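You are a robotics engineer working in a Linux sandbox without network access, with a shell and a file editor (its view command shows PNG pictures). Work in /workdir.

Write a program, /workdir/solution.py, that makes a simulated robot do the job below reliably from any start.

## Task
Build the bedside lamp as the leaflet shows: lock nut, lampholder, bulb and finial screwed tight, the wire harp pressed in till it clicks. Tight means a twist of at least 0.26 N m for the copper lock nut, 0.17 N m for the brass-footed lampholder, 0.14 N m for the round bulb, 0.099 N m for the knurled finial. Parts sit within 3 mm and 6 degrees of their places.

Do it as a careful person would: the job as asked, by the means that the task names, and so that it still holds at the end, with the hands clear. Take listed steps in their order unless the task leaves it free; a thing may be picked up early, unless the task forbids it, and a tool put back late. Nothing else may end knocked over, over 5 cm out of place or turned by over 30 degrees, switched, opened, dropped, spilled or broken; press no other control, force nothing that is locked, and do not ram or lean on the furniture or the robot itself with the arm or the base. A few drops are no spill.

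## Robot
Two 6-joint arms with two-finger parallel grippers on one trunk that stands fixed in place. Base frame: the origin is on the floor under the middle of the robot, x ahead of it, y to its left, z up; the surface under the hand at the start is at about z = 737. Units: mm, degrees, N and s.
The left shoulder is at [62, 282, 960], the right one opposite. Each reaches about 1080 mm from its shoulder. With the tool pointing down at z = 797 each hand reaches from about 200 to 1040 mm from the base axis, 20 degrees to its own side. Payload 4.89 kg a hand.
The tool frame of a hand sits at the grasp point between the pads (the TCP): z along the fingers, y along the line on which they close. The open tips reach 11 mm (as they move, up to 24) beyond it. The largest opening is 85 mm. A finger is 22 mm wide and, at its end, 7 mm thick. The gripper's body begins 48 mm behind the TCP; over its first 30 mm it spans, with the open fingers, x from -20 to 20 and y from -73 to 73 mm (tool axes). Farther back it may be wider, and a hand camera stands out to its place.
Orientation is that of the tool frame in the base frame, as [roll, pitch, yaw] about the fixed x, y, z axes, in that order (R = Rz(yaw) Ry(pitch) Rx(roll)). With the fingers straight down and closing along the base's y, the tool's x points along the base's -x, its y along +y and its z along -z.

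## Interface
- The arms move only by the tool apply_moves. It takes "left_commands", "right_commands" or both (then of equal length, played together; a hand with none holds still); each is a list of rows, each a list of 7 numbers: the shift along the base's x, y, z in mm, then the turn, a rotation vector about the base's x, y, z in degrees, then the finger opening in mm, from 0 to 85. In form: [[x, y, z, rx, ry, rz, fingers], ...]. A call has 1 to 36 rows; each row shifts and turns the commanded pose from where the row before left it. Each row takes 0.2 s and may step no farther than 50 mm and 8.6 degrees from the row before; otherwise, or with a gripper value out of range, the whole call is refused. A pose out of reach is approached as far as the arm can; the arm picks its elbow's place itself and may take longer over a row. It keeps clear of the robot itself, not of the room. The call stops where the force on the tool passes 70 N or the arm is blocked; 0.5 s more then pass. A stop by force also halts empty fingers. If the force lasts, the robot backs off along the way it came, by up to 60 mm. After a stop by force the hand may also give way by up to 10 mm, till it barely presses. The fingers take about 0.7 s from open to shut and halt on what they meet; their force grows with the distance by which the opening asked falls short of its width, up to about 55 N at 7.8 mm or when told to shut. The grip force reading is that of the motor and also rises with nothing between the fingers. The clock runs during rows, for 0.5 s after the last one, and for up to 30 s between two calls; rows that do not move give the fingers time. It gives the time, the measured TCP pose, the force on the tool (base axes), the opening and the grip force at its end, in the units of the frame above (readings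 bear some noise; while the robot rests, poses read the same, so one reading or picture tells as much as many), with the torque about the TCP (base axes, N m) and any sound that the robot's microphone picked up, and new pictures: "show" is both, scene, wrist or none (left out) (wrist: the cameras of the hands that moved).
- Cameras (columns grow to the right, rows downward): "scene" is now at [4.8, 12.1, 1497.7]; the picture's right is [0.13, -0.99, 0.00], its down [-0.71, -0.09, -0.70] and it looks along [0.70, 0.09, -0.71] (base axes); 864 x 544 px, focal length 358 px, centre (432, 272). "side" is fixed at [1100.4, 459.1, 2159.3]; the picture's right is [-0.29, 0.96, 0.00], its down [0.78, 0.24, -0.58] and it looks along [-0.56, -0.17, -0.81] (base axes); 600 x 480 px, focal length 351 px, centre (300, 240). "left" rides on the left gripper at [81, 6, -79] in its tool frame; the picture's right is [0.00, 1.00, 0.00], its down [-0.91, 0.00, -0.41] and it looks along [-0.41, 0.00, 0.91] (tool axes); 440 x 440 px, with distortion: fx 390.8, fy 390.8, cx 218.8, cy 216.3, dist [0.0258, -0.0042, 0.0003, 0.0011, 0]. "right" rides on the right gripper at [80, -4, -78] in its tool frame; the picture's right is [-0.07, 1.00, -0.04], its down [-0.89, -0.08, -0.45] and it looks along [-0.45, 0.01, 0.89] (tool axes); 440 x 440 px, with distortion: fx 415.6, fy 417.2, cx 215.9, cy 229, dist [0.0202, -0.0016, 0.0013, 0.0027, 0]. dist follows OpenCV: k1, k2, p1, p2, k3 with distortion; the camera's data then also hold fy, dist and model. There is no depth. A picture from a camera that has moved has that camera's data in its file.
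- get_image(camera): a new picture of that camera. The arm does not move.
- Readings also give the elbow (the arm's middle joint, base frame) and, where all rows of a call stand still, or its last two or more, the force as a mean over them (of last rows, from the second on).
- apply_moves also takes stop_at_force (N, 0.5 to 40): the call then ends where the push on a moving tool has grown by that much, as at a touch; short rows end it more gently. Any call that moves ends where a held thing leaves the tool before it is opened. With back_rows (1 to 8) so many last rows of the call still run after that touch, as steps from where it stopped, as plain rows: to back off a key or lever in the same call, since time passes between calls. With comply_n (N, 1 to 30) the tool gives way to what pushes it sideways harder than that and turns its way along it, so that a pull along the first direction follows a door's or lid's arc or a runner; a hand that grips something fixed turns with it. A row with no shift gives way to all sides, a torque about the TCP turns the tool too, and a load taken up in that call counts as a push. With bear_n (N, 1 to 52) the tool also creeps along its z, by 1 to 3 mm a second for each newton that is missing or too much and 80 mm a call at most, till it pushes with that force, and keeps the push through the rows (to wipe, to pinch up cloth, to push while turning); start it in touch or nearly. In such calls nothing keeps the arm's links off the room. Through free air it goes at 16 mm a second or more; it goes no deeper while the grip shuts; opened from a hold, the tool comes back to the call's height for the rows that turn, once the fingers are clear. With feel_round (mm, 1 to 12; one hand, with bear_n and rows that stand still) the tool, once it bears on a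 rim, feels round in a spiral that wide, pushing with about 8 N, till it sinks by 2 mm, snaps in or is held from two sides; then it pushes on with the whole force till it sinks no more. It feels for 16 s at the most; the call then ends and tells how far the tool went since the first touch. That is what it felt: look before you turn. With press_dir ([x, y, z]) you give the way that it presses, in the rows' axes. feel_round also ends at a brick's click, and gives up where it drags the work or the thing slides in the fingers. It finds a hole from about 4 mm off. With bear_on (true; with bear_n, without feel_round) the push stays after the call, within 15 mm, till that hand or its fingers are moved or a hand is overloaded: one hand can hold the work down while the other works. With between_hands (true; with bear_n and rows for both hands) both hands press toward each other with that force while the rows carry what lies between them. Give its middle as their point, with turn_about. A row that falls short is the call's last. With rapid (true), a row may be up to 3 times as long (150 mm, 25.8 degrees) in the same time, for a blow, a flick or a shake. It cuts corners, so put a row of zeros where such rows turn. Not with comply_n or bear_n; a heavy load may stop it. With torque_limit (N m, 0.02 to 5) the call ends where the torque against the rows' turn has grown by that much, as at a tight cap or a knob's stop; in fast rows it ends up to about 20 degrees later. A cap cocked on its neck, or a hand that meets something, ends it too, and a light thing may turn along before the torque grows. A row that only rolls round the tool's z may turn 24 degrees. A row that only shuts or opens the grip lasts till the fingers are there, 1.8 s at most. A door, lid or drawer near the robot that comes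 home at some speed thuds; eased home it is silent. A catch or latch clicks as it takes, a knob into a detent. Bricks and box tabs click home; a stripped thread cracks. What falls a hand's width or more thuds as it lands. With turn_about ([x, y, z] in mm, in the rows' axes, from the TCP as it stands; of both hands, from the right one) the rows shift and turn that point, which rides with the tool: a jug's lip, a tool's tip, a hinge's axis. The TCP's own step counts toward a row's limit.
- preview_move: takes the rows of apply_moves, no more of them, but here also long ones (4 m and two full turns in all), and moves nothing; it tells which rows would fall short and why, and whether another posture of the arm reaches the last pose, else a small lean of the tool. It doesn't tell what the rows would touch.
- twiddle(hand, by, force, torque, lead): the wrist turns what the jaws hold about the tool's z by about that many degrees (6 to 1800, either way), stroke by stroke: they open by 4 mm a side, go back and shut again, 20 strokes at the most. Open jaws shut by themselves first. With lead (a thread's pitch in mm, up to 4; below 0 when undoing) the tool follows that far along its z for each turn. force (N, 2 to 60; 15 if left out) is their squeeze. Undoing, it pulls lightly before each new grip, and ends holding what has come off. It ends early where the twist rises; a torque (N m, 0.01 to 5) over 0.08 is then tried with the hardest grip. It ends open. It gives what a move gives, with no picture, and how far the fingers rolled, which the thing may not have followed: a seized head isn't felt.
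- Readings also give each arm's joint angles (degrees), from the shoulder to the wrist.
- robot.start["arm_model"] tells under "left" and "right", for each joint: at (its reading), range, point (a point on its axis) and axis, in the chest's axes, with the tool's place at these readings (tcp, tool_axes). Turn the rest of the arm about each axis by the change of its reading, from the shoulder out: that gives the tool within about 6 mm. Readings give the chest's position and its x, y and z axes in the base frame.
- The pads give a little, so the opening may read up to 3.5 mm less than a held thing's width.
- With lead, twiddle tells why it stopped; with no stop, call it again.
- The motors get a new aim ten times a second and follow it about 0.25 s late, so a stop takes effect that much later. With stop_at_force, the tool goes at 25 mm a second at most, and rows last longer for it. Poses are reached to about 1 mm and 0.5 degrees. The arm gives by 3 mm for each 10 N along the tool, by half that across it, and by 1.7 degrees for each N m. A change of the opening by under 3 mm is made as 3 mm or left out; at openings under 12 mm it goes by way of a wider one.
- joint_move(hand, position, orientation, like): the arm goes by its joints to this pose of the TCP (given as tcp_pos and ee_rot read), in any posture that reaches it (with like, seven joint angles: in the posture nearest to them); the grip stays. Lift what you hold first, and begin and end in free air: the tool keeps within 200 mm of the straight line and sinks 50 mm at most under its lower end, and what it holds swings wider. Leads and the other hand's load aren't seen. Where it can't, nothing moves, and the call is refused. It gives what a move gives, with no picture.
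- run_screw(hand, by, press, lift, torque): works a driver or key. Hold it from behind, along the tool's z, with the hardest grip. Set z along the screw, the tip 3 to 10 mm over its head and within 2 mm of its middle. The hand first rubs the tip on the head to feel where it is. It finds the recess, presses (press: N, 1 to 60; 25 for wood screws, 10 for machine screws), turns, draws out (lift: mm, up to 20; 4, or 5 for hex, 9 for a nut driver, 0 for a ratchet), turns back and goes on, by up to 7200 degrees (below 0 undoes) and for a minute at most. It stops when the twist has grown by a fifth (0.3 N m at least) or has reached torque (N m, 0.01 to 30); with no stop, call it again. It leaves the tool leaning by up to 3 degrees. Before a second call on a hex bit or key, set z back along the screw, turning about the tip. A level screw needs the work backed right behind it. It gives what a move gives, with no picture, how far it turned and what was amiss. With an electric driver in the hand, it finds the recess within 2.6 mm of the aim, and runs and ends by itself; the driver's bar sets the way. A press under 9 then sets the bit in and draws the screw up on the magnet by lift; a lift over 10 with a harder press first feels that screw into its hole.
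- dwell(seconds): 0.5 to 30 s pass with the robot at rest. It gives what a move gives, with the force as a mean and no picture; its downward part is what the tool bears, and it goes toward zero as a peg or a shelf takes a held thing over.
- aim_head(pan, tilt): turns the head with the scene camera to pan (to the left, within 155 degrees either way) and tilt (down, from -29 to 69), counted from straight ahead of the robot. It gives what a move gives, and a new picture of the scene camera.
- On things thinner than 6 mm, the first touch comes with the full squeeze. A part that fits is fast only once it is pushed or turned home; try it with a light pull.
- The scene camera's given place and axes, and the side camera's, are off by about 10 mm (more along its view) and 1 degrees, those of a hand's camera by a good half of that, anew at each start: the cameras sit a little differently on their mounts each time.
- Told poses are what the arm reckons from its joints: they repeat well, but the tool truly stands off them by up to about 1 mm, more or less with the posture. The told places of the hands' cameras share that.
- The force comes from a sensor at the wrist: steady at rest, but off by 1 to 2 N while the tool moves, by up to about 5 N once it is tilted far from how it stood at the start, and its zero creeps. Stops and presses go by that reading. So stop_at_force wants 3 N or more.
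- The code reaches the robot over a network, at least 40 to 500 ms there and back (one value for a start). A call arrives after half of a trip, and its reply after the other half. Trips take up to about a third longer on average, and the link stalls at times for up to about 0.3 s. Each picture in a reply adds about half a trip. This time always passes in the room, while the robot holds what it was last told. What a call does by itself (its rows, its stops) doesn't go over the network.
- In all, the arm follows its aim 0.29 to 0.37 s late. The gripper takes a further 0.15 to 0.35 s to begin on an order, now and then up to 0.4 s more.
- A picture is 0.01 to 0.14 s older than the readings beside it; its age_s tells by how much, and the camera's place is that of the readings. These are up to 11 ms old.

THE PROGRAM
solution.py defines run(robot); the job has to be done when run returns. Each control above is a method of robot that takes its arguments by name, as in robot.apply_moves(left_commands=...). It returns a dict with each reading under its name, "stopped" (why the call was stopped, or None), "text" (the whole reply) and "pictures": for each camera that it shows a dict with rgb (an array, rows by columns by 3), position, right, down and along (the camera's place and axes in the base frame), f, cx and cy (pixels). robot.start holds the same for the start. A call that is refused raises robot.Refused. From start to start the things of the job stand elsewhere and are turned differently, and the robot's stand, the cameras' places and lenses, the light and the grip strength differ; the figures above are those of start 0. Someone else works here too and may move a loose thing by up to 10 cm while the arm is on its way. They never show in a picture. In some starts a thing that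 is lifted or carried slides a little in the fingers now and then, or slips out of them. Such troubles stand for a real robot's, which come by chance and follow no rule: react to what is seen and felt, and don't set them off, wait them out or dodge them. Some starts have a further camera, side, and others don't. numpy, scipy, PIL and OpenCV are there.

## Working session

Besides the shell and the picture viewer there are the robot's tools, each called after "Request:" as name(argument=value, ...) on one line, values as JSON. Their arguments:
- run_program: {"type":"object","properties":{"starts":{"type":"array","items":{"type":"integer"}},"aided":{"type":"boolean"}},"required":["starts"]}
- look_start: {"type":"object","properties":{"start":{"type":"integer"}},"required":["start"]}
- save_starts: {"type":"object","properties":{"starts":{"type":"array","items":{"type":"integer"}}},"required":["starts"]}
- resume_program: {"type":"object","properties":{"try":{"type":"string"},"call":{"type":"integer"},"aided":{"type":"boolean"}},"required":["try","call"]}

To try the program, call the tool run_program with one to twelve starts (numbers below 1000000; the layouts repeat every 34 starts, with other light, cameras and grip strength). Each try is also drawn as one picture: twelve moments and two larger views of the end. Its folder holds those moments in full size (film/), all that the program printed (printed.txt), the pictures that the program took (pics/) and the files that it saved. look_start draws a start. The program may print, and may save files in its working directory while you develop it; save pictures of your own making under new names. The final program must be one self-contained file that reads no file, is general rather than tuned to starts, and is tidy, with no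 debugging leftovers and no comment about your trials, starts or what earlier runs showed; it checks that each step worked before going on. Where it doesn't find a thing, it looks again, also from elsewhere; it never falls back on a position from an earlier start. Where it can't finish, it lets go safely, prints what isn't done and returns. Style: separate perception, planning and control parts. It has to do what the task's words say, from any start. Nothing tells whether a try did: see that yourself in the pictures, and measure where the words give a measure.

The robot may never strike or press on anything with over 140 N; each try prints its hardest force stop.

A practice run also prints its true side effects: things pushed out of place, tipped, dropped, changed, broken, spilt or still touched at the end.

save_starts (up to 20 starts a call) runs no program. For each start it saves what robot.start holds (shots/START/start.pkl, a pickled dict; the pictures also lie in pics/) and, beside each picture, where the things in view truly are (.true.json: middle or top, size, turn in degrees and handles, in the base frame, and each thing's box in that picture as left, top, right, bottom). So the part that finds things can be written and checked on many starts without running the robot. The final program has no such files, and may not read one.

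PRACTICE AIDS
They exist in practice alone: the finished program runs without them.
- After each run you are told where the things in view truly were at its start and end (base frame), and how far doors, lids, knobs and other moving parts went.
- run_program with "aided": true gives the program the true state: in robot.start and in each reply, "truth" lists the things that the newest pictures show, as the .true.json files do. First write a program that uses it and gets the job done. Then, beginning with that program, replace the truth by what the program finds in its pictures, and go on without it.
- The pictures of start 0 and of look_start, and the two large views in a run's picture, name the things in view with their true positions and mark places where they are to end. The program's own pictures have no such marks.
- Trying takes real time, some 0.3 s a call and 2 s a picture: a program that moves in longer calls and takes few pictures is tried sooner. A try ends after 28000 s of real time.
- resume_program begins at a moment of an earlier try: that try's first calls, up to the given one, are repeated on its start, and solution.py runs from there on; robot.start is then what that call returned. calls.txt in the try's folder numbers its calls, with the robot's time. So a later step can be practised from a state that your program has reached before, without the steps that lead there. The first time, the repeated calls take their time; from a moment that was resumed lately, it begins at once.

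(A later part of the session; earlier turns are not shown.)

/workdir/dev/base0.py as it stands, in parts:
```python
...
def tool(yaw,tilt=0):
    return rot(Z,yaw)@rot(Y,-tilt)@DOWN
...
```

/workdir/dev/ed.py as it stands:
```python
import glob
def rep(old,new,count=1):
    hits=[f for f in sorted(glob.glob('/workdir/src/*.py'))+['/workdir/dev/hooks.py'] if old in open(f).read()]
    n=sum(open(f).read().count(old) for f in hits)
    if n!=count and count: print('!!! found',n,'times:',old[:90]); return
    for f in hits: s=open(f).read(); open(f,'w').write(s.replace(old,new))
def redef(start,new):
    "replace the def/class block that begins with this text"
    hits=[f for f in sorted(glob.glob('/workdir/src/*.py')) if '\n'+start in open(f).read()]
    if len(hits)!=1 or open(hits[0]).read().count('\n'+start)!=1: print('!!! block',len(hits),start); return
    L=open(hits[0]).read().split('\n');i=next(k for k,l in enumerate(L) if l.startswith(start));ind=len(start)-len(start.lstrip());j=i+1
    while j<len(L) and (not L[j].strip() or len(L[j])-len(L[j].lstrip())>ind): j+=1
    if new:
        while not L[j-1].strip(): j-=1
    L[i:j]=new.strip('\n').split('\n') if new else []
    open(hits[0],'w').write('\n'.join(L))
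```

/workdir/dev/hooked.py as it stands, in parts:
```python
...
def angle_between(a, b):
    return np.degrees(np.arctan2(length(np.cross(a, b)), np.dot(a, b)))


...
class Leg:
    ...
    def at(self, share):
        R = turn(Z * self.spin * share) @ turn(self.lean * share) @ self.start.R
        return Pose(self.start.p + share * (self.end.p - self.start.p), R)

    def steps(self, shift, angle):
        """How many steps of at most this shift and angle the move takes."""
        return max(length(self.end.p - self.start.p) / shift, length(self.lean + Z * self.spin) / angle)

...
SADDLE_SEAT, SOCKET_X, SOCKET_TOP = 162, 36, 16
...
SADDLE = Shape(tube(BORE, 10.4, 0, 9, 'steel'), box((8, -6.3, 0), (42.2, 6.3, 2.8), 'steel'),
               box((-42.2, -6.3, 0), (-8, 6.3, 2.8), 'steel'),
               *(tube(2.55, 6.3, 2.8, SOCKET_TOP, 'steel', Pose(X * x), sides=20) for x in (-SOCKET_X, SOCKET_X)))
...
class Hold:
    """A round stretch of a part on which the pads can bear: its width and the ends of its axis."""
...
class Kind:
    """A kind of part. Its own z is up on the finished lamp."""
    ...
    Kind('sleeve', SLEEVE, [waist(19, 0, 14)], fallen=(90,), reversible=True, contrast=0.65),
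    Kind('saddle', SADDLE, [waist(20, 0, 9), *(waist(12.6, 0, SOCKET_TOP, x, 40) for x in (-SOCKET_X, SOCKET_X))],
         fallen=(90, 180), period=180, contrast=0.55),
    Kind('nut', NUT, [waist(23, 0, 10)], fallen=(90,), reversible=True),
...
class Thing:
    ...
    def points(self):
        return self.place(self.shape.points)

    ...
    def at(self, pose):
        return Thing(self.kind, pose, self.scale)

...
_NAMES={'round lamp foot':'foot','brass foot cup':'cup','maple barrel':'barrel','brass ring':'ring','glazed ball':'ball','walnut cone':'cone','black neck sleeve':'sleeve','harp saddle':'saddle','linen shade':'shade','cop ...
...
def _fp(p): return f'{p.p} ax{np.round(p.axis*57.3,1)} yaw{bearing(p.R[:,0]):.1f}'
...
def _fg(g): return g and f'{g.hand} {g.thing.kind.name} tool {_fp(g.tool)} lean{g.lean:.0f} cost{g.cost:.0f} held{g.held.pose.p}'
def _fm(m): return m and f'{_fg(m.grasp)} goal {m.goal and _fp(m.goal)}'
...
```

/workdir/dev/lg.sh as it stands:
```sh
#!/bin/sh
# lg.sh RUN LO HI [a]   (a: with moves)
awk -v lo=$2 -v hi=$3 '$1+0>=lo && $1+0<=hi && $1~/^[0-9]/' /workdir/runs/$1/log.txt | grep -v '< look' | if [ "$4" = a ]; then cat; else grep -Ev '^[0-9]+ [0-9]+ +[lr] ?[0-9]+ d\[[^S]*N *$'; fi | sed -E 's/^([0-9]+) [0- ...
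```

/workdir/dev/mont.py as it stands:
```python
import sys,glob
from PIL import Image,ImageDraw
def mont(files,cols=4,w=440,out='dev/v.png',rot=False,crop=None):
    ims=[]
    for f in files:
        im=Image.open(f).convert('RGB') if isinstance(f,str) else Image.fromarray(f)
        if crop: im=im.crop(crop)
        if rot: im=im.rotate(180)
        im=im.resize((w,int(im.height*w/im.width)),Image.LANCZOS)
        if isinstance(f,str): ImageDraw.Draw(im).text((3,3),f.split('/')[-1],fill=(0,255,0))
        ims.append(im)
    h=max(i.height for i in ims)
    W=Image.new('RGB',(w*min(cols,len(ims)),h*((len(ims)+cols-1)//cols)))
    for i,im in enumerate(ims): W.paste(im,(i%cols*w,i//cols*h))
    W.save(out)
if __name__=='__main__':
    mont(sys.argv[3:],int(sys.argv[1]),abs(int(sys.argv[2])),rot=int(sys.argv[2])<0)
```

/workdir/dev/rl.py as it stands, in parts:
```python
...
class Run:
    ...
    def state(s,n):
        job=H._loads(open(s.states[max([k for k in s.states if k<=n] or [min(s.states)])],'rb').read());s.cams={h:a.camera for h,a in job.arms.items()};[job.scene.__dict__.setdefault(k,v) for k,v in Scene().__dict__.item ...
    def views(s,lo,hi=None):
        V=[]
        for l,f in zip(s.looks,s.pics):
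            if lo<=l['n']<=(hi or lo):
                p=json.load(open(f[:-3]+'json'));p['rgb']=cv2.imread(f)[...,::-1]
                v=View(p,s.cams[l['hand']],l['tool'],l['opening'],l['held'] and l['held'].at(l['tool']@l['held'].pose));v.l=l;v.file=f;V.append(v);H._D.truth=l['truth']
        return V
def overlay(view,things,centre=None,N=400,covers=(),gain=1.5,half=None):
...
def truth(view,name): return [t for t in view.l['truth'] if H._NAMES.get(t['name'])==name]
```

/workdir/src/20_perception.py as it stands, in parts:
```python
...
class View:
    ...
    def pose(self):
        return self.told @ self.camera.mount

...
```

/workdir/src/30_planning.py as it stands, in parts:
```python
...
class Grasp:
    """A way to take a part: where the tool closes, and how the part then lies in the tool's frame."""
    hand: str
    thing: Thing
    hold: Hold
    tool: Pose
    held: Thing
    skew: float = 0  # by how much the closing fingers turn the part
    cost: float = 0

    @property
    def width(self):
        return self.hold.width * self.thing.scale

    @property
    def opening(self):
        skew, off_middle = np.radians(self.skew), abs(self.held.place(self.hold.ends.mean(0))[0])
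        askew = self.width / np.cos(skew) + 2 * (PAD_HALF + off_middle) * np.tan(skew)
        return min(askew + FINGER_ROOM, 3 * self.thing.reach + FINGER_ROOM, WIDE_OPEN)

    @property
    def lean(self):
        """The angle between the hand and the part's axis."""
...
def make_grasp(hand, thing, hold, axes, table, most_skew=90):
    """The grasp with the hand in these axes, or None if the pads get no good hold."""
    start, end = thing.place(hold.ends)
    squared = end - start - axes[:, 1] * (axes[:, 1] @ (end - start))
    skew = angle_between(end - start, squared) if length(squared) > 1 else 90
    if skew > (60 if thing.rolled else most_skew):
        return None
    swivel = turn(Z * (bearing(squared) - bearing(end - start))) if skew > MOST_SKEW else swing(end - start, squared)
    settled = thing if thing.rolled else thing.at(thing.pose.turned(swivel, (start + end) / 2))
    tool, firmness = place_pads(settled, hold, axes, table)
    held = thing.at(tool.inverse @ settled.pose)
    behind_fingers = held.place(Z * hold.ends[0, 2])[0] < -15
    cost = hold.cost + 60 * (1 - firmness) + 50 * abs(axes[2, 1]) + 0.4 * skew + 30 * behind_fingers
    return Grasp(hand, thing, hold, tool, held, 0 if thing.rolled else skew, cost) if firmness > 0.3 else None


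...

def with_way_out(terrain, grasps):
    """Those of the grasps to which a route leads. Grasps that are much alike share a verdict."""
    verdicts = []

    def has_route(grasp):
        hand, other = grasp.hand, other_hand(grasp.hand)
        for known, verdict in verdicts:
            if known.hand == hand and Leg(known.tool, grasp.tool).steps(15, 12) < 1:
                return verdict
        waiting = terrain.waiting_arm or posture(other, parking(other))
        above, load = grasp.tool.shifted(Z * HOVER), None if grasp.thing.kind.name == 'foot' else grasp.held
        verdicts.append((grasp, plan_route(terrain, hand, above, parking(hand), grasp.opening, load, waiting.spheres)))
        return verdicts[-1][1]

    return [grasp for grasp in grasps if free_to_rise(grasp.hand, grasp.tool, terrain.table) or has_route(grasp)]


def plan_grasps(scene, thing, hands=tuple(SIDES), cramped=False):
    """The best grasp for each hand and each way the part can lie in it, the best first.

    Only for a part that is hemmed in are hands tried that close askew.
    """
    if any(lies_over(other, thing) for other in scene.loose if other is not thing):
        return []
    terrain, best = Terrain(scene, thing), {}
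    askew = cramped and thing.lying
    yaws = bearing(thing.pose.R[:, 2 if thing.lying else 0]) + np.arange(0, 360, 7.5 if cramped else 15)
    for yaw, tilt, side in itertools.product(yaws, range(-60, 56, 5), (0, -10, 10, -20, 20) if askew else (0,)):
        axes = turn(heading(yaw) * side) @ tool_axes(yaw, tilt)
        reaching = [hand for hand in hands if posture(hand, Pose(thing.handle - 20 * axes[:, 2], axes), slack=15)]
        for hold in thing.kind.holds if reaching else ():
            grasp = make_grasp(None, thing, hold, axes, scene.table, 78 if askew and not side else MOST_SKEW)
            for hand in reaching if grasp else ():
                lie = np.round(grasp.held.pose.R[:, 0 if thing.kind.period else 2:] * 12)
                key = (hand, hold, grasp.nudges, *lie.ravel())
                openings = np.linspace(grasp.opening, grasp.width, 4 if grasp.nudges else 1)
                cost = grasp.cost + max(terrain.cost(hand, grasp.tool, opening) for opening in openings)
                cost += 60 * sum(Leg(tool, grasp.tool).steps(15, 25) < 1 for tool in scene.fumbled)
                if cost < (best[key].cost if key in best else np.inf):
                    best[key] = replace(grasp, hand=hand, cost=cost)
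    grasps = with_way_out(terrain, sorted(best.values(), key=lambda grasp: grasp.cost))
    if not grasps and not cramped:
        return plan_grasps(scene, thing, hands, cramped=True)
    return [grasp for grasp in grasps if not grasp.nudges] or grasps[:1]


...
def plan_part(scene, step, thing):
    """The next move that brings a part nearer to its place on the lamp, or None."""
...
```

Request:
run_program(starts=[71,67,59,73,42,74,75,76,77], aided=true)

```text
start 71: the program ran to its end; ended at 3913 s after 1933 calls; force stops 0; side effects: cl bulb broken; picture: runs/030_start71/film.png
truly, at the start (base frame, mm): round lamp foot middle [794.0, 122.0, 843.0], turned -176.0 degrees; brass foot cup middle [622.0, -219.0, 754.0], turned -17.0 degrees; maple barrel middle [901.0, -23.0, 762.0], turned 141.0 degrees; brass ring middle [678.0, 194.0, 752.0], turned 137.0 degrees; glazed ball middle [738.0, -36.0, 770.0], turned 165.0 degrees; brass ring middle [645.0, 53.0, 752.0], turned -77.0 degrees; walnut cone middle [604.0, -89.0, 761.0], turned -97.0 degrees; black neck sleeve middle [925.0, -119.0, 755.0], turned 28.0 degrees; harp saddle middle [686.0, -87.0, 756.0], turned 104.0 degrees; linen shade middle [787.0, 322.0, 796.0], turned 7.0 degrees; copper lock nut middle [667.0, 367.0, 753.0], turned -141.0 degrees; brass-footed lampholder middle [930.0, 201.0, 763.0], turned 12.0 degrees; round bulb middle [652.0, -70.0, 765.0], turned -41.0 degrees; wire harp middle [865.0, -94.0, 819.0], turned -92.0 degrees; knurled finial middle [741.0, -158.0, 755.0], turned 7.0 degrees; lantern pane middle [633.0, 526.0, 807.0], turned -92.0 degrees
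truly, at the end (base frame, mm): round lamp foot middle [736.0, 106.0, 843.0], turned -177.0 degrees; brass foot cup middle [736.0, 106.0, 776.0], turned -37.0 degrees; maple barrel middle [736.0, 106.0, 796.0], turned -145.0 degrees; glazed ball middle [736.0, 107.0, 840.0], turned 164.0 degrees; walnut cone middle [736.0, 106.0, 883.0], turned -97.0 degrees; harp saddle middle [736.0, 106.0, 918.0], turned -152.0 degrees; linen shade middle [787.0, 322.0, 796.0], turned 7.0 degrees; brass-footed lampholder middle [736.0, 106.0, 952.0], turned -23.0 degrees; round bulb middle [-8696.0, 2956.0, -60023.0], turned 143.0 degrees; wire harp middle [865.0, -94.0, 819.0], turned -92.0 degrees; knurled finial middle [741.0, -158.0, 755.0], turned 7.0 degrees; lantern pane middle [633.0, 526.0, 807.0], turned -92.0 degrees; copper roof middle [498.0, 512.0, 781.0], turned -73.0 degrees; lantern pane middle [678.0, 524.0, 807.0], turned -92.0 degrees; lantern pane middle [712.0, 522.0, 807.0], turned -92.0 degrees; roof ball middle [540.0, 647.0, 763.0], turned 123.0 degrees
Snag: the saddle does not go in.
The nut is tight at 0.55 N m.
The lampholder is tight at 0.49 N m.
Snag: the bulb is not where it was.
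Snag: the bulb is not to be seen.
Snag: the bulb is not to be seen.
Snag: the bulb is not to be seen.
Snag: the bulb is not to be seen.
Snag: the bulb is not to be seen.
Snag: the bulb is not to be seen.
Snag: the bulb is not to be seen.
Snag: the bulb is not to be seen.
Snag: the bulb is not to be seen.
Snag: the bulb is not to be seen.
Snag: the bulb is not to be seen.
Not done: bulb, harp, shade, finial.
calls 1933 clock 3912 cpu 694

start 67: the program ran to its end; ended at 1689 s after 824 calls; force stops 0; side effects: none; picture: runs/030_start67/film.png
truly, at the start (base frame, mm): round lamp foot middle [846.0, 73.0, 820.0], turned -92.0 degrees; brass foot cup middle [729.0, -31.0, 738.0], turned 82.0 degrees; maple barrel middle [682.0, 56.0, 745.0], turned 84.0 degrees; brass ring middle [687.0, -108.0, 736.0], turned 92.0 degrees; glazed ball middle [767.0, 237.0, 753.0], turned -158.0 degrees; brass ring middle [955.0, -116.0, 736.0], turned 34.0 degrees; walnut cone middle [830.0, -159.0, 745.0], turned -156.0 degrees; black neck sleeve middle [718.0, 246.0, 739.0], turned 179.0 degrees; harp saddle middle [894.0, -271.0, 740.0], turned -14.0 degrees; linen shade middle [906.0, 270.0, 777.0], turned 166.0 degrees; copper lock nut middle [645.0, -234.0, 737.0], turned 43.0 degrees; brass-footed lampholder middle [681.0, 177.0, 747.0], turned -176.0 degrees; round bulb middle [933.0, 34.0, 749.0], turned 154.0 degrees; wire harp middle [906.0, -136.0, 799.0], turned -93.0 degrees; knurled finial middle [907.0, -47.0, 740.0], turned 24.0 degrees; lantern pane middle [729.0, 487.0, 795.0], turned -93.0 degrees
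truly, at the end (base frame, mm): round lamp foot middle [713.0, 37.0, 820.0], turned -102.0 degrees; brass foot cup middle [713.0, 38.0, 758.0], turned 88.0 degrees; maple barrel middle [713.0, 37.0, 777.0], turned 58.0 degrees; brass ring middle [714.0, 37.0, 794.0], turned 93.0 degrees; glazed ball middle [713.0, 38.0, 818.0], turned -132.0 degrees; brass ring middle [714.0, 37.0, 842.0], turned 56.0 degrees; walnut cone middle [714.0, 37.0, 857.0], turned -136.0 degrees; harp saddle middle [713.0, 37.0, 890.0], turned 19.0 degrees; linen shade middle [714.0, 37.0, 964.0], turned 106.0 degrees; brass-footed lampholder middle [713.0, 37.0, 921.0], turned 61.0 degrees; round bulb middle [713.0, 37.0, 956.0], turned 156.0 degrees; wire harp middle [713.0, 37.0, 948.0], turned -161.0 degrees; knurled finial middle [713.0, 37.0, 1016.0], turned -156.0 degrees; copper roof middle [539.0, 502.0, 764.0], turned -87.0 degrees; lantern pane middle [682.0, 490.0, 795.0], turned -93.0 degrees; lantern pane middle [729.0, 487.0, 795.0], turned -93.0 degrees
Snag: stopped in row 7 (right hand): the held thing left the tool; the commanded pose is now the measured one.
Snag: stopped in row 8 (right hand): the held thing left the tool; the commanded pose is now the measured one.
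The nut is tight at 0.49 N m.
The lampholder is tight at 0.45 N m.
The bulb is tight at 0.46 N m.
The finial is tight at 0.26 N m.
The lamp is built.
calls 824 clock 1689 cpu 244

start 59: the program ran to its end; ended at 5053 s after 1955 calls; force stops 0; side effects: none; picture: runs/030_start59/film.png
truly, at the start (base frame, mm): round lamp foot middle [790.0, 100.0, 827.0], turned 113.0 degrees; brass foot cup middle [809.0, -10.0, 744.0], turned -178.0 degrees; maple barrel middle [681.0, 387.0, 752.0], turned 168.0 degrees; brass ring middle [621.0, 252.0, 742.0], turned -158.0 degrees; glazed ball middle [718.0, 285.0, 759.0], turned -108.0 degrees; brass ring middle [943.0, 138.0, 742.0], turned 168.0 degrees; walnut cone middle [670.0, -61.0, 751.0], turned 72.0 degrees; black neck sleeve middle [619.0, 327.0, 745.0], turned 10.0 degrees; harp saddle middle [691.0, -189.0, 746.0], turned 83.0 degrees; linen shade middle [884.0, 331.0, 783.0], turned 100.0 degrees; copper lock nut middle [649.0, 173.0, 743.0], turned -45.0 degrees; brass-footed lampholder middle [654.0, -3.0, 753.0], turned 2.0 degrees; round bulb middle [833.0, -164.0, 755.0], turned -99.0 degrees; wire harp middle [887.0, -73.0, 806.0], turned -90.0 degrees; knurled finial middle [859.0, -220.0, 746.0], turned 118.0 degrees; lantern pane middle [631.0, 540.0, 801.0], turned -90.0 degrees
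truly, at the end (base frame, mm): round lamp foot middle [740.0, 118.0, 827.0], turned 105.0 degrees; brass foot cup middle [740.0, 118.0, 765.0], turned 144.0 degrees; maple barrel middle [740.0, 117.0, 783.0], turned -126.0 degrees; glazed ball middle [739.0, 118.0, 825.0], turned -26.0 degrees; walnut cone middle [740.0, 118.0, 865.0], turned 120.0 degrees; harp saddle middle [740.0, 118.0, 898.0], turned -159.0 degrees; linen shade middle [884.0, 331.0, 783.0], turned 100.0 degrees; brass-footed lampholder middle [740.0, 118.0, 929.0], turned -176.0 degrees; round bulb middle [740.0, 118.0, 965.0], turned -45.0 degrees; wire harp middle [774.0, 87.0, 950.0], turned 97.0 degrees; knurled finial middle [859.0, -220.0, 746.0], turned 118.0 degrees; lantern pane middle [631.0, 540.0, 801.0], turned -90.0 degrees; copper roof middle [507.0, 542.0, 768.0], turned -51.0 degrees; lantern pane middle [678.0, 540.0, 801.0], turned -90.0 degrees; lantern pane middle [714.0, 540.0, 801.0], turned -90.0 degrees; roof ball middle [601.0, 648.0, 752.0], turned 103.0 degrees
Snag: the fingers did not close on the ring.
Snag: the ring is not where it was.
The nut is tight at 0.41 N m.
Snag: stopped in row 7 (left hand): the held thing left the tool; the commanded pose is now the measured one.
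Snag: the lampholder is not where it was.
The lampholder is tight at 0.45 N m.
The bulb is tight at 0.41 N m.
Snag: test drop.
Snag: stopped in row 4 (left hand): the held thing left the tool; the commanded pose is now the measured one.
Snag: the harp is not to be seen.
Snag: the harp is not to be seen.
Snag: the harp is not to be seen.
Snag: the harp is not to be seen.
Snag: the harp is not to be seen.
Snag: the harp is not to be seen.
Snag: the harp is not to be seen.
Snag: the harp is not to be seen.
Snag: the harp is not to be seen.
Snag: the harp is not to be seen.
Not done: harp, shade, finial.
calls 1955 clock 5053 cpu 1964

start 73: the program ran to its end; ended at 1653 s after 742 calls; force stops 0; side effects: none; picture: runs/030_start73/film.png
truly, at the start (base frame, mm): round lamp foot middle [841.0, 68.0, 836.0], turned -79.0 degrees; brass foot cup middle [695.0, 213.0, 752.0], turned 81.0 degrees; maple barrel middle [694.0, 47.0, 760.0], turned -79.0 degrees; brass ring middle [764.0, -67.0, 750.0], turned -157.0 degrees; glazed ball middle [684.0, 329.0, 767.0], turned -34.0 degrees; brass ring middle [751.0, 178.0, 750.0], turned 101.0 degrees; walnut cone middle [786.0, 254.0, 759.0], turned -12.0 degrees; black neck sleeve middle [902.0, -247.0, 753.0], turned -179.0 degrees; harp saddle middle [771.0, -258.0, 754.0], turned 60.0 degrees; linen shade middle [928.0, 253.0, 792.0], turned -155.0 degrees; copper lock nut middle [797.0, 370.0, 751.0], turned -180.0 degrees; brass-footed lampholder middle [828.0, -30.0, 761.0], turned 175.0 degrees; round bulb middle [796.0, -167.0, 763.0], turned 0.0 degrees; wire harp middle [915.0, -98.0, 814.0], turned -91.0 degrees; knurled finial middle [962.0, -31.0, 754.0], turned -132.0 degrees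; orange duster middle [810.0, -440.0, 748.0], its own corners [[659.0, -308.0, 747.0], [674.0, -590.0, 747.0], [962.0, -573.0, 747.0], [945.0, -292.0, 747.0]], 99% lying open
truly, at the end (base frame, mm): round lamp foot middle [726.0, 75.0, 836.0], turned -84.0 degrees; brass foot cup middle [726.0, 76.0, 773.0], turned 60.0 degrees; maple barrel middle [726.0, 75.0, 792.0], turned -84.0 degrees; glazed ball middle [725.0, 75.0, 834.0], turned -52.0 degrees; walnut cone middle [727.0, 76.0, 874.0], turned -49.0 degrees; harp saddle middle [726.0, 76.0, 908.0], turned 23.0 degrees; linen shade middle [725.0, 76.0, 984.0], turned -127.0 degrees; brass-footed lampholder middle [726.0, 75.0, 940.0], turned 146.0 degrees; round bulb middle [726.0, 75.0, 976.0], turned -47.0 degrees; wire harp middle [726.0, 76.0, 967.0], turned -157.0 degrees; knurled finial middle [726.0, 76.0, 1038.0], turned 139.0 degrees; copper roof middle [543.0, 499.0, 778.0], turned -114.0 degrees; lantern pane middle [661.0, 517.0, 812.0], turned -91.0 degrees; lantern pane middle [710.0, 516.0, 812.0], turned -91.0 degrees; lantern pane middle [748.0, 516.0, 812.0], turned -91.0 degrees; roof ball middle [642.0, 607.0, 761.0], turned 128.0 degrees
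The nut is tight at 0.50 N m.
The lampholder is tight at 0.37 N m.
The bulb is tight at 0.67 N m.
The finial is tight at 0.28 N m.
The lamp is built.
calls 742 clock 1653 cpu 252

start 42: the program ran to its end; ended at 1734 s after 756 calls; force stops 0; side effects: none; picture: runs/030_start42/film.png
truly, at the start (base frame, mm): round lamp foot middle [878.0, -5.0, 830.0], turned -93.0 degrees; brass foot cup middle [757.0, 243.0, 744.0], turned -19.0 degrees; maple barrel middle [777.0, 345.0, 751.0], turned -68.0 degrees; brass ring middle [798.0, -163.0, 742.0], turned 3.0 degrees; glazed ball middle [842.0, -113.0, 759.0], turned 30.0 degrees; brass ring middle [689.0, 204.0, 742.0], turned 80.0 degrees; walnut cone middle [658.0, -130.0, 750.0], turned 151.0 degrees; black neck sleeve middle [673.0, 40.0, 745.0], turned -176.0 degrees; harp saddle middle [772.0, -55.0, 746.0], turned -48.0 degrees; linen shade middle [899.0, 261.0, 784.0], turned -86.0 degrees; copper lock nut middle [982.0, 154.0, 743.0], turned -5.0 degrees; brass-footed lampholder middle [727.0, 98.0, 753.0], turned -64.0 degrees; round bulb middle [796.0, -8.0, 755.0], turned 13.0 degrees; wire harp middle [904.0, -172.0, 807.0], turned -95.0 degrees; knurled finial middle [877.0, -326.0, 745.0], turned -42.0 degrees; lantern pane middle [693.0, 458.0, 804.0], turned -95.0 degrees
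truly, at the end (base frame, mm): round lamp foot middle [727.0, 104.0, 830.0], turned -96.0 degrees; brass foot cup middle [728.0, 105.0, 765.0], turned -22.0 degrees; maple barrel middle [727.0, 104.0, 784.0], turned -100.0 degrees; glazed ball middle [727.0, 105.0, 827.0], turned 12.0 degrees; walnut cone middle [727.0, 105.0, 868.0], turned 163.0 degrees; black neck sleeve middle [727.0, 104.0, 888.0], turned 160.0 degrees; harp saddle middle [727.0, 105.0, 902.0], turned 26.0 degrees; linen shade middle [727.0, 105.0, 980.0], turned -125.0 degrees; brass-footed lampholder middle [727.0, 104.0, 935.0], turned -27.0 degrees; round bulb middle [727.0, 104.0, 972.0], turned -108.0 degrees; wire harp middle [727.0, 105.0, 963.0], turned -155.0 degrees; knurled finial middle [727.0, 105.0, 1034.0], turned 69.0 degrees; copper roof middle [598.0, 454.0, 768.0], turned -98.0 degrees; lantern pane middle [693.0, 458.0, 804.0], turned -95.0 degrees; lantern pane middle [742.0, 454.0, 804.0], turned -95.0 degrees; roof ball middle [686.0, 580.0, 752.0], turned 134.0 degrees
The nut is tight at 0.50 N m.
The lampholder is tight at 0.58 N m.
The bulb is tight at 0.54 N m.
The finial is tight at 0.28 N m.
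The lamp is built.
calls 756 clock 1734 cpu 224

start 74: the program ran to its end; ended at 1696 s after 767 calls; force stops 0; side effects: none; picture: runs/030_start74/film.png
truly, at the start (base frame, mm): round lamp foot middle [858.0, 23.0, 837.0], turned 11.0 degrees; brass foot cup middle [758.0, 199.0, 754.0], turned 33.0 degrees; maple barrel middle [678.0, -36.0, 762.0], turned 23.0 degrees; brass ring middle [652.0, 327.0, 752.0], turned 124.0 degrees; glazed ball middle [789.0, -73.0, 769.0], turned 149.0 degrees; brass ring middle [645.0, 112.0, 752.0], turned 122.0 degrees; walnut cone middle [672.0, 25.0, 761.0], turned -88.0 degrees; black neck sleeve middle [704.0, 175.0, 755.0], turned -115.0 degrees; harp saddle middle [663.0, -186.0, 756.0], turned 52.0 degrees; linen shade middle [917.0, 207.0, 793.0], turned 81.0 degrees; copper lock nut middle [806.0, -168.0, 753.0], turned 72.0 degrees; brass-footed lampholder middle [829.0, 311.0, 763.0], turned 169.0 degrees; round bulb middle [928.0, -218.0, 765.0], turned 141.0 degrees; wire harp middle [894.0, -130.0, 816.0], turned -92.0 degrees; knurled finial middle [755.0, 93.0, 756.0], turned 12.0 degrees; lantern pane middle [656.0, 492.0, 813.0], turned -92.0 degrees
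truly, at the end (base frame, mm): round lamp foot middle [676.0, -21.0, 837.0], turned 8.0 degrees; brass foot cup middle [677.0, -21.0, 775.0], turned 16.0 degrees; maple barrel middle [676.0, -20.0, 793.0], turned -25.0 degrees; glazed ball middle [676.0, -21.0, 835.0], turned 177.0 degrees; walnut cone middle [676.0, -21.0, 875.0], turned -106.0 degrees; black neck sleeve middle [676.0, -21.0, 894.0], turned -134.0 degrees; harp saddle middle [676.0, -20.0, 908.0], turned 26.0 degrees; linen shade middle [676.0, -20.0, 983.0], turned 115.0 degrees; brass-footed lampholder middle [676.0, -21.0, 939.0], turned 111.0 degrees; round bulb middle [676.0, -21.0, 975.0], turned -176.0 degrees; wire harp middle [676.0, -20.0, 966.0], turned -154.0 degrees; knurled finial middle [676.0, -20.0, 1036.0], turned -28.0 degrees; lantern pane middle [656.0, 492.0, 813.0], turned -92.0 degrees; copper roof middle [539.0, 499.0, 780.0], turned -75.0 degrees; lantern pane middle [704.0, 490.0, 813.0], turned -92.0 degrees; roof ball middle [539.0, 617.0, 763.0], turned 75.0 degrees
The nut is tight at 0.51 N m.
The lampholder is tight at 0.42 N m.
The bulb is tight at 0.48 N m.
The finial is tight at 0.26 N m.
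The lamp is built.
calls 767 clock 1696 cpu 202

start 75: the program ran to its end; ended at 1573 s after 730 calls; force stops 0; side effects: none; picture: runs/030_start75/film.png
truly, at the start (base frame, mm): round lamp foot middle [816.0, 127.0, 840.0], turned -71.0 degrees; brass foot cup middle [838.0, 257.0, 755.0], turned -12.0 degrees; maple barrel middle [631.0, 28.0, 762.0], turned 45.0 degrees; brass ring middle [753.0, -9.0, 753.0], turned 110.0 degrees; glazed ball middle [601.0, 287.0, 770.0], turned -98.0 degrees; brass ring middle [903.0, 164.0, 753.0], turned -155.0 degrees; walnut cone middle [601.0, 365.0, 761.0], turned -147.0 degrees; black neck sleeve middle [740.0, 250.0, 756.0], turned -82.0 degrees; harp saddle middle [937.0, -175.0, 757.0], turned 156.0 degrees; linen shade middle [793.0, 389.0, 795.0], turned -110.0 degrees; copper lock nut middle [683.0, 244.0, 754.0], turned -163.0 degrees; brass-footed lampholder middle [672.0, 439.0, 764.0], turned 44.0 degrees; round bulb middle [753.0, -89.0, 765.0], turned 58.0 degrees; wire harp middle [874.0, -21.0, 817.0], turned -86.0 degrees; knurled finial middle [815.0, 0.0, 756.0], turned 71.0 degrees; lantern pane middle [576.0, 572.0, 810.0], turned -86.0 degrees
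truly, at the end (base frame, mm): round lamp foot middle [717.0, 113.0, 840.0], turned -95.0 degrees; brass foot cup middle [717.0, 113.0, 776.0], turned -156.0 degrees; maple barrel middle [717.0, 113.0, 795.0], turned 20.0 degrees; glazed ball middle [716.0, 113.0, 837.0], turned -139.0 degrees; walnut cone middle [717.0, 113.0, 878.0], turned 173.0 degrees; black neck sleeve middle [717.0, 112.0, 897.0], turned -122.0 degrees; harp saddle middle [717.0, 114.0, 912.0], turned -177.0 degrees; linen shade middle [717.0, 114.0, 989.0], turned -151.0 degrees; brass-footed lampholder middle [717.0, 113.0, 944.0], turned -136.0 degrees; round bulb middle [717.0, 113.0, 981.0], turned 178.0 degrees; wire harp middle [717.0, 114.0, 972.0], turned 3.0 degrees; knurled finial middle [717.0, 114.0, 1043.0], turned 92.0 degrees; lantern pane middle [576.0, 572.0, 810.0], turned -86.0 degrees; lantern pane middle [622.0, 575.0, 810.0], turned -86.0 degrees; copper roof middle [460.0, 580.0, 779.0], turned -83.0 degrees; lantern pane middle [658.0, 578.0, 810.0], turned -86.0 degrees
The nut is tight at 0.40 N m.
The lampholder is tight at 0.36 N m.
The bulb is tight at 0.34 N m.
The finial is tight at 0.28 N m.
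The lamp is built.
calls 730 clock 1573 cpu 260

start 76: the program ran to its end; ended at 1800 s after 866 calls; force stops 0; side effects: none; picture: runs/030_start76/film.png
truly, at the start (base frame, mm): round lamp foot middle [878.0, -5.0, 830.0], turned -93.0 degrees; brass foot cup middle [757.0, 243.0, 744.0], turned -19.0 degrees; maple barrel middle [777.0, 345.0, 751.0], turned -68.0 degrees; brass ring middle [798.0, -163.0, 742.0], turned 3.0 degrees; glazed ball middle [842.0, -113.0, 759.0], turned 30.0 degrees; brass ring middle [689.0, 204.0, 742.0], turned 80.0 degrees; walnut cone middle [658.0, -130.0, 750.0], turned 151.0 degrees; black neck sleeve middle [673.0, 40.0, 745.0], turned -176.0 degrees; harp saddle middle [772.0, -55.0, 746.0], turned -49.0 degrees; linen shade middle [899.0, 261.0, 784.0], turned -86.0 degrees; copper lock nut middle [982.0, 154.0, 743.0], turned -5.0 degrees; brass-footed lampholder middle [727.0, 98.0, 753.0], turned -64.0 degrees; round bulb middle [806.0, 4.0, 758.0], turned 26.0 degrees; wire harp middle [904.0, -172.0, 807.0], turned -95.0 degrees; knurled finial middle [877.0, -326.0, 745.0], turned -42.0 degrees; lantern pane middle [693.0, 458.0, 804.0], turned -95.0 degrees
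truly, at the end (base frame, mm): round lamp foot middle [728.0, 107.0, 830.0], turned -98.0 degrees; brass foot cup middle [729.0, 107.0, 765.0], turned -23.0 degrees; maple barrel middle [729.0, 107.0, 784.0], turned -86.0 degrees; glazed ball middle [728.0, 107.0, 827.0], turned 26.0 degrees; walnut cone middle [728.0, 107.0, 868.0], turned 146.0 degrees; harp saddle middle [728.0, 107.0, 902.0], turned 25.0 degrees; linen shade middle [729.0, 107.0, 980.0], turned -125.0 degrees; brass-footed lampholder middle [728.0, 107.0, 935.0], turned -45.0 degrees; round bulb middle [728.0, 107.0, 972.0], turned -162.0 degrees; wire harp middle [728.0, 107.0, 963.0], turned -155.0 degrees; knurled finial middle [728.0, 107.0, 1034.0], turned 98.0 degrees; copper roof middle [598.0, 454.0, 768.0], turned -98.0 degrees; lantern pane middle [693.0, 458.0, 804.0], turned -95.0 degrees; lantern pane middle [742.0, 454.0, 804.0], turned -95.0 degrees; roof ball middle [686.0, 580.0, 752.0], turned 134.0 degrees; lantern pane middle [780.0, 451.0, 804.0], turned -95.0 degrees
Snag: the fingers did not close on the ring.
Snag: the ring is not where it was.
The nut is tight at 0.50 N m.
The lampholder is tight at 0.60 N m.
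Snag: stopped in row 1 (left hand): the held thing left the tool; the commanded pose is now the measured one.
The bulb is tight at 0.35 N m.
The finial is tight at 0.26 N m.
The lamp is built.
calls 866 clock 1800 cpu 262

start 77: the program ran to its end; ended at 1795 s after 876 calls; force stops 0; side effects: none; picture: runs/030_start77/film.png
truly, at the start (base frame, mm): round lamp foot middle [896.0, 48.0, 824.0], turned -115.0 degrees; brass foot cup middle [716.0, -283.0, 742.0], turned -166.0 degrees; maple barrel middle [672.0, 28.0, 749.0], turned 116.0 degrees; brass ring middle [721.0, 128.0, 740.0], turned 46.0 degrees; glazed ball middle [873.0, 313.0, 757.0], turned -144.0 degrees; brass ring middle [624.0, -236.0, 740.0], turned 45.0 degrees; walnut cone middle [632.0, -125.0, 748.0], turned -58.0 degrees; black neck sleeve middle [739.0, -24.0, 743.0], turned 3.0 degrees; harp saddle middle [955.0, -163.0, 744.0], turned 98.0 degrees; linen shade middle [890.0, 205.0, 781.0], turned -166.0 degrees; copper lock nut middle [730.0, 240.0, 741.0], turned -146.0 degrees; brass-footed lampholder middle [757.0, -152.0, 751.0], turned -89.0 degrees; round bulb middle [844.0, -248.0, 752.0], turned -124.0 degrees; wire harp middle [891.0, -140.0, 802.0], turned -92.0 degrees; knurled finial middle [650.0, -50.0, 744.0], turned 156.0 degrees; orange duster middle [778.0, -479.0, 738.0], its own corners [[630.0, -344.0, 737.0], [640.0, -626.0, 737.0], [928.0, -615.0, 737.0], [917.0, -334.0, 737.0]], 99% lying open
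truly, at the end (base frame, mm): round lamp foot middle [736.0, 87.0, 824.0], turned -136.0 degrees; brass foot cup middle [736.0, 87.0, 762.0], turned 133.0 degrees; maple barrel middle [736.0, 87.0, 781.0], turned 109.0 degrees; glazed ball middle [736.0, 87.0, 821.0], turned 149.0 degrees; walnut cone middle [736.0, 87.0, 861.0], turned -64.0 degrees; black neck sleeve middle [736.0, 88.0, 879.0], turned -2.0 degrees; harp saddle middle [736.0, 87.0, 893.0], turned 8.0 degrees; linen shade middle [736.0, 87.0, 967.0], turned -170.0 degrees; brass-footed lampholder middle [736.0, 87.0, 924.0], turned 157.0 degrees; round bulb middle [736.0, 87.0, 959.0], turned -64.0 degrees; wire harp middle [736.0, 87.0, 951.0], turned 7.0 degrees; knurled finial middle [736.0, 87.0, 1019.0], turned 155.0 degrees; lantern pane middle [654.0, 480.0, 796.0], turned -92.0 degrees; copper roof middle [551.0, 522.0, 768.0], turned -115.0 degrees; lantern pane middle [700.0, 479.0, 796.0], turned -92.0 degrees; lantern pane middle [734.0, 478.0, 796.0], turned -92.0 degrees
Snag: stopped in row 11 (left hand): the held thing left the tool; the commanded pose is now the measured one.
Snag: stopped in row 6 (left hand): the held thing left the tool; the commanded pose is now the measured one.
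The nut is tight at 0.49 N m.
The lampholder is tight at 0.53 N m.
The bulb is tight at 0.48 N m.
Snag: the shade is not where it was.
The finial is tight at 0.26 N m.
The lamp is built.
calls 876 clock 1795 cpu 232
```

```bash
cd /workdir && grep "SNAG" runs/030_start71/log.txt | head -3 | cut -c1-150; cat > /tmp/t3.py <<'E'
from rl import *
import sys
R=Run(sys.argv[1]);name=sys.argv[2];last=None
for l in R.looks:
    t=[t for t in l['truth'] if H._NAMES.get(t['name'])==name]
    c=t and (tuple(t[0]['centre']),t[0].get('tilt'),t[0].get('yaw'))
    if t and c!=last: print(l['n'],c);last=c
    if t: ln=l['n']
print('last seen',ln)
E
dev/py /tmp/t3.py 030_start71 bulb | head -40
```

```text
305 670 !!SNAG in enter the saddle does not go in
610 1278 !!SNAG in take the bulb is not where it was
724 1518 !!SNAG in build the bulb is not to be seen
3 ((652.0, -70.0, 765.0), 70, -41.0)
248 ((-8696.0, 2956.0, -60023.0), 150, 143.0)
last seen 1931
```

```bash
cd /workdir && cat > /tmp/t4.py <<'E'
from rl import *
R=Run('030_start71')
print([l['n'] for l in R.looks if any(t['name']=='round bulb' and t['centre'][0]>0 for t in l['truth'])])
print([l['n'] for l in R.looks if 190<l['n']<260])
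E
dev/py /tmp/t4.py; grep "heard" runs/030_start71/log.txt | cut -c1-200 | head -5; W=170 dev/lg.sh 030_start71 215 250 a | grep -v "track\|locate_held" | tail -52
```

```text
[3, 5, 7, 9, 11, 13, 15, 17, 19, 22, 24, 26, 28, 30, 32, 34, 36, 38, 41, 43, 45, 47, 49, 53, 64, 70, 72, 81, 85, 92, 94, 103, 107, 114, 116, 137, 141, 147, 149, 157, 160, 167, 169, 180, 184, 190, 192, 217, 221, 227, 229, 237, 241]
[192, 217, 221, 227, 229, 237, 241, 248, 251]
244 572  l 1 d[0 0 0 0 0 0] g0.0 -> [697.8 -127 772.7] F[-0.3 0.4 1.3] Tz0.02 w13.1 95.5N heard: crash
215 r 1 d[0 0 0 0 0 0] g51.2 -> [727.9 102.1 896.5] F[-1.3 0 -0.3] Tz-0.09 w51.7 0.0N 
216 r 7 d[0 0 45 0 0 0] g51.2 -> [728 102.3 941.1] F[-2 0.2 -1.6] Tz-0.13 w51.7 0.3N 
217 < find_on_lamp 0.72 over seat 0.3 cone mid[734.4 106.4 882.5] tilt0.1 dir-0 ERR[-0.6 0.4 -0.5] Ttilt0 Tyaw-113.0
217 > build =========== sleeve
217 < plan_part right sleeve tool [925.3 -120.5 775.8] ax[-6.3 23.4 -51.9] yaw-75.0 lean25 cost58 held[10 0 26.8] goal None
217 > take right sleeve tool [925.3 -120.5 775.8] ax[-6.3 23.4 -51.9] yaw-75.0 lean25 cost58 held[10 0 26.8]
218 r 5 d[0 0 45 0 0 0] g51.2 -> [727.5 102.1 986.4] F[-1.6 0 -1.2] Tz-0.09 w51.7 0.1N 
219 r 1 d[0 0 0 0 0 0] g30.1 -> [727.5 102.2 986.4] F[-1.8 -0.2 -1.2] Tz-0.08 w29.5 0.0N 
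220 r23 d[197.4 -222.6 -165.7 -13.2 5.6 75.1] g30.1 -> [924.6 -120.7 820.5] F[-0.8 -0.7 0.4] Tz-0.08 w29.5 0.0N 
221 < sight_resting sleeve mid[925 -119.2 754.4] tilt0.0 dir0 ERR[0 -0.2 -0.6] Ttilt0 Tyaw28.0
222 r 2 d[0.3 -0.9 0 0 0 0] g30.1 -> [925 -122.1 820.4] F[-0.2 -0.8 0] Tz-0.04 w29.5 0.1N 
223 r15 d[0 0 -45 0 0 0] g30.1 stop4 -> [924.9 -121.9 775.6] F[-0.5 -0.7 0.4] Tz-0.04 w29.5 0.0N 
224 r 1 d[0 0 0 0 0 0] g0.0 -> [924.9 -121.9 775.8] F[-0.4 -0.6 0.6] Tz-0.04 w19.3 95.3N 
225 r 7 d[0 0 45 0 0 0] g0.0 -> [925.3 -121.7 821] F[-0.7 -0.2 -0.6] Tz-0.06 w19.3 95.7N 
225 > put_on 
226 r24 d[-171.4 190.3 169.6 0 0 -75] g0.0 -> [753.7 68.7 990.3] F[-1.1 -0.2 -1.7] Tz-0.03 w19.3 95.8N 
228 r 6 d[-42 72.8 0 0 0 0] g0.0 -> [712.1 141.4 990.6] F[-0.9 -0.1 -0.9] Tz-0.03 w19.3 95.5N 
229 < sight_load sleeve mid[713.6 142.8 969.3] tilt0.1 dir-75 ERR[-1.4 -0.2 0.3] Ttilt0 Tyaw-44.0
229 < locate_lamp 0.66 moved[-0.3 -0.1 -0] foot mid[734.8 106.3 841.7] tilt0.0 dir-0 ERR[-0.2 0.3 -1.3] Ttilt0 Tyaw-176.0
230 r 5 d[21.2 -36.8 -0.2 -0.1 0.2 0] g0.0 -> [732.7 104.4 989.9] F[-0.7 0.2 -0.9] Tz-0.03 w19.3 95.6N 
230 > enter [734.8 106.3 936.8] ax[0 0 57.3] yaw-75.0
231 r 3 d[0 0 0 0 0 0] g0.0 -> [732.6 104.6 989.9] F[-1 0.4 -1] Tz-0.06 w19.3 96.0N 
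232 r 5 d[0 0 -22.1 0 0 0] g0.0 -> [733.2 104.3 968.1] F[-1.3 -0.2 -0.7] Tz-0.02 w19.3 95.9N 
233 r 9 d[0 0 -8 0 0 0] g0.0 stop4 -> [733 104.5 959.8] F[-0.7 0.2 -1.1] Tz-0.04 w19.3 95.4N 
233 < enter at [-0.3 -0.3 -5.3]
234 r16 d[0 0 -38.9 0 0 0] g0.0 stop4 -> [733.1 104.5 924.3] F[-1.2 0.4 0.3] Tz-0.05 w19.3 96.3N STOP:row 16 (right touch
234 < lower True over 0.9
235 r 1 d[0 0 0 0 0 0] g30.1 -> [733.1 104.5 924.3] F[-1.2 0.8 -0.5] Tz-0.07 w30.1 0.2N 
236 r 7 d[0 0 45 0 0 0] g30.1 -> [733.2 104.4 969.1] F[-1.5 0.3 -1.7] Tz-0.08 w30.1 0.4N 
237 < find_on_lamp 0.63 over seat 0.8 sleeve mid[735.1 106.4 903] tilt0.0 dir-0 ERR[-0.9 0.4 -0] Ttilt0 Tyaw-44.0
237 > build =========== saddle
237 < plan_part left saddle tool [696.6 -126.4 773.6] ax[0 0 -57.3] yaw118.9 lean0 cost61 held[39.9 9.4 26.5] goal None
237 > take left saddle tool [696.6 -126.4 773.6] ax[0 0 -57.3] yaw118.9 lean0 cost61 held[39.9 9.4 26.5]
238 r19 d[-253.1 -564.5 120.7 -6.5 23.8 -30.1] g30.1 -> [480.2 -459.8 1090] F[0.1 0.1 -0.6] Tz-0.03 w29.5 0.1N 
239 l 1 d[0 0 0 0 0 0] g23.7 -> [480.1 459.9 1089.4] F[-0.5 0.3 0.4] Tz0.00 w23.9 0.1N 
240 l20 d[216.6 -586.4 -271.4 0 0.1 -61.1] g23.7 -> [696.3 -126.1 817.6] F[-0.9 0.8 0.1] Tz0.02 w23.9 0.1N 
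241 < sight_resting saddle mid[686.3 -87.2 755.8] tilt0.0 dir104 ERR[0.3 -0.2 -0.2] Ttilt0 Tyaw104.0
242 l 2 d[0.8 -0.2 0 0 0 0] g23.7 -> [697.6 -126.9 817.6] F[-0.5 0.7 -0.3] Tz0.00 w23.9 0.1N 
243 l15 d[0 0 -44.8 0 0 0] g23.7 stop4 -> [697.7 -127.1 773.6] F[-0.9 0.9 1.2] Tz0.02 w23.9 0.1N 
244 l 1 d[0 0 0 0 0 0] g0.0 -> [697.8 -127 772.7] F[-0.3 0.4 1.3] Tz0.02 w13.1 95.5N heard: crash
245 l 7 d[0 0 45 0 0 0] g0.0 -> [697.6 -126.8 817.8] F[-1 0.9 -0.4] Tz0.01 w13.1 95.8N 
245 > put_on 
246 l27 d[102 224.8 169.1 0 0 106.1] g0.0 -> [799.7 98.5 986.6] F[-1.1 0.9 -0.3] Tz0.02 w13.1 95.7N 
247 l 2 d[-0.3 -0.3 1.3 0.1 0.1 -0.1] g0.0 -> [798.7 98.2 989] F[-0.4 0.4 -0.1] Tz0.04 w13.1 96.0N 
249 l 6 d[-59.4 59.4 0 0 0 0] g0.0 -> [739.5 157.6 988.9] F[0 0.4 0.5] Tz0.01 w13.1 95.5N 
250 l 2 d[0.5 0 -1 0.1 -0.3 -0.1] g0.0 -> [740.1 157.5 987.8] F[-0.4 0.1 0.7] Tz0.01 w13.1 95.6N 
```

```bash
cd /workdir && cat > /tmp/t5.py <<'E'
from rl import *
R=Run('030_start71');job=R.state(237);sc=job.scene
V=R.views(241,251)
sad=[t for t in sc.loose if t.kind.name=='saddle'][0];bulb=[t for t in sc.loose if t.kind.name=='bulb'][0]
print('gap',cdist(sad.points,bulb.points).min(),bulb.handle,sc.scale)
for v in V: print(v.l['n'],[(t['centre'],t.get('tilt'),t.get('yaw')) for t in truth(v,'saddle')],v.l['held'] and H._fp(v.l['tool']@v.l['held'].pose))
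ims=[overlay(V[0],[sad,bulb],half=70)]+[overlay(v,[v.l['held'].at(v.l['tool']@v.l['held'].pose)],half=60) for v in V[1:2]]
mont(ims,2,400)
E
dev/py /tmp/t5.py; W=170 dev/lg.sh 030_start71 246 330 | grep -v "track" | grep "sight_load\|locate_held\|SNAG\|enter\|plan_part" | head -20
```

```text
gap 0.6737904149547498 [649.38 -57.3  768.61] 1.004188386837642
241 [([686.0, -87.0, 756.0], 0, 104.0)] None
248 [([770.0, 69.0, 972.0], 1, -135.0)] [763.74  76.43 963.26] ax[ 0.4  0.2 57.3] yaw-149.9
251 [([711.0, 129.0, 971.0], 1, -135.0)] [705.2  136.1  961.67] ax[-0.2  0.1 57.3] yaw-150.4
251 < locate_held backing 0.02 moved[-0.4 0.5 -0.3] turned[5.5 -0.3 1.7]
251 < sight_load saddle mid[705.2 136.1 969.7] tilt0.2 dir-150 ERR[-5.8 7.1 -1.3] Ttilt1 Tyaw-135.0
252 > enter [735.7 106.8 937.8] ax[0 0 57.3] yaw-150.0
305 !!SNAG in enter the saddle does not go in
308 < locate_held backing -0.03 moved[2.3 -1.5 0.6] turned[-0.1 -0.8 0.4]
308 < sight_load saddle mid[621.2 -192.5 786] tilt0.4 dir124 ERR[7.2 6.5 -1] Ttilt1 Tyaw139.0
```

View /workdir/dev/v.png

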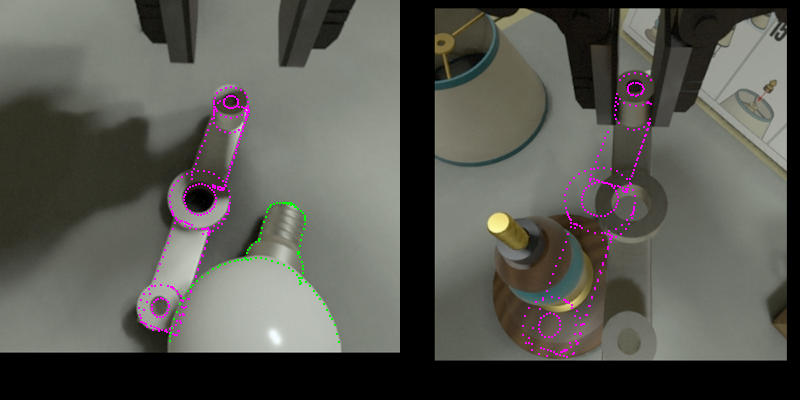

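```bash
cd /workdir && grep -n "MOST_SKEW =\|FINGER_ROOM =\|HOVER =" src/*.py; cat > /tmp/e1.py <<'E'
import sys; sys.path.insert(0,'dev')
from ed import *
rep('''    cost: float = 0


def waist(width, low, high, x=0, cost=0):
    return Hold(width, np.array([(x, 0, low), (x, 0, high)]), cost)
''','''    cost: float = 0
    leeway: float = 90  # how far the pads may be turned from the part's x before they swing it round


def waist(width, low, high, x=0, **options):
    return Hold(width, np.array([(x, 0, low), (x, 0, high)]), **options)
''')
rep('''    Kind('saddle', SADDLE, [waist(20, 0, 9), *(waist(12.6, 0, SOCKET_TOP, x, 40) for x in (-SOCKET_X, SOCKET_X))],
''','''    Kind('saddle', SADDLE, [waist(20, 0, 9, leeway=16),
                            *(waist(12.6, 0, SOCKET_TOP, x, cost=40, leeway=1) for x in (-SOCKET_X, SOCKET_X))],
''')
rep('''    if skew > (60 if thing.rolled else most_skew):
        return None
''','''    if skew > (60 if thing.rolled else most_skew):
        return None
    if abs(90 - angle_between(axes[:, 1], thing.pose.R[:, 0])) > hold.leeway:
        return None
''')
rep('''def with_way_out(''','''def endangers_bulb(scene, grasp):
    """Whether the closing fingers would swing the part against the bulb."""
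    bulbs = [other for other in scene.loose if other.kind.name == 'bulb' and other is not grasp.thing]
    return grasp.skew > 2 and any(cdist(grasp.tool(grasp.held.points), bulb.points[::5]).min() < 5 for bulb in bulbs)


def with_way_out(''')
rep('''    grasps = with_way_out(terrain, sorted(best.values(), key=lambda grasp: grasp.cost))
''','''    grasps = [grasp for grasp in best.values() if not endangers_bulb(scene, grasp)]
    grasps = with_way_out(terrain, sorted(grasps, key=lambda grasp: grasp.cost))
''')
E
python3 /tmp/e1.py; cat > /tmp/t6.py <<'E'
from rl import *
R=Run('030_start71');job=R.state(237);sc=job.scene
sad=[t for t in sc.loose if t.kind.name=='saddle'][0]
for g in plan_grasps(sc,sad)[:6]:print(H._fg(g))
print(H._fm(plan_part(sc,job.steps[0],sad)))
E
dev/py /tmp/t6.py; grep "SNAG" runs/030_start59/log.txt | head -7 | cut -c1-120
```

```text
src/30_planning.py:7:FINGER_ROOM = 11  # by how much the fingers open beyond a part's width
src/30_planning.py:8:HOVER = 45  # how far above a grasp the hand stops to look
src/30_planning.py:10:MOST_SKEW = 8  # of the fingers to a part that is to lie in them as planned
left saddle tool [ 694.18 -122.01  773.6 ] ax[  0.    0.  -57.3] yaw103.9 lean0 cost61 held[36.15 -0.   26.53]
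right saddle tool [ 694.18 -122.01  773.6 ] ax[  0.    0.  -57.3] yaw103.9 lean0 cost62 held[36.15 -0.   26.53]
left saddle tool [ 694.5  -123.3   774.29] ax[  1.2  -4.8 -57.1] yaw103.9 lean5 cost63 held[39.71 -0.   23.85]
right saddle tool [ 694.5  -123.3   774.29] ax[  1.2  -4.8 -57.1] yaw103.9 lean5 cost64 held[39.71 -0.   23.85]
left saddle tool [ 694.32 -122.54  775.  ] ax[  2.4  -9.7 -56.4] yaw103.9 lean10 cost64 held[41.   -0.   21.13]
left saddle tool [ 694.36 -122.73  775.49] ax[  3.6 -14.4 -55.3] yaw103.9 lean15 cost64 held[43.  -0.  17.9]
left saddle tool [ 694.18 -122.01  773.6 ] ax[  0.    0.  -57.3] yaw103.9 lean0 cost61 held[36.15 -0.   26.53] goal None
117 293 !!SNAG in take the fingers did not close on the ring
165 409 !!SNAG in take the ring is not where it was
375 896 !!SNAG in build stopped in row 7 (left hand): the held thing left the tool; the commanded pose is now the measur
406 976 !!SNAG in take the lampholder is not where it was
667 1496 !!SNAG in put_on test drop
769 1689 !!SNAG in press_till_click stopped in row 4 (left hand): the held thing left the tool; the commanded pose is no
923 2101 !!SNAG in build the harp is not to be seen
```

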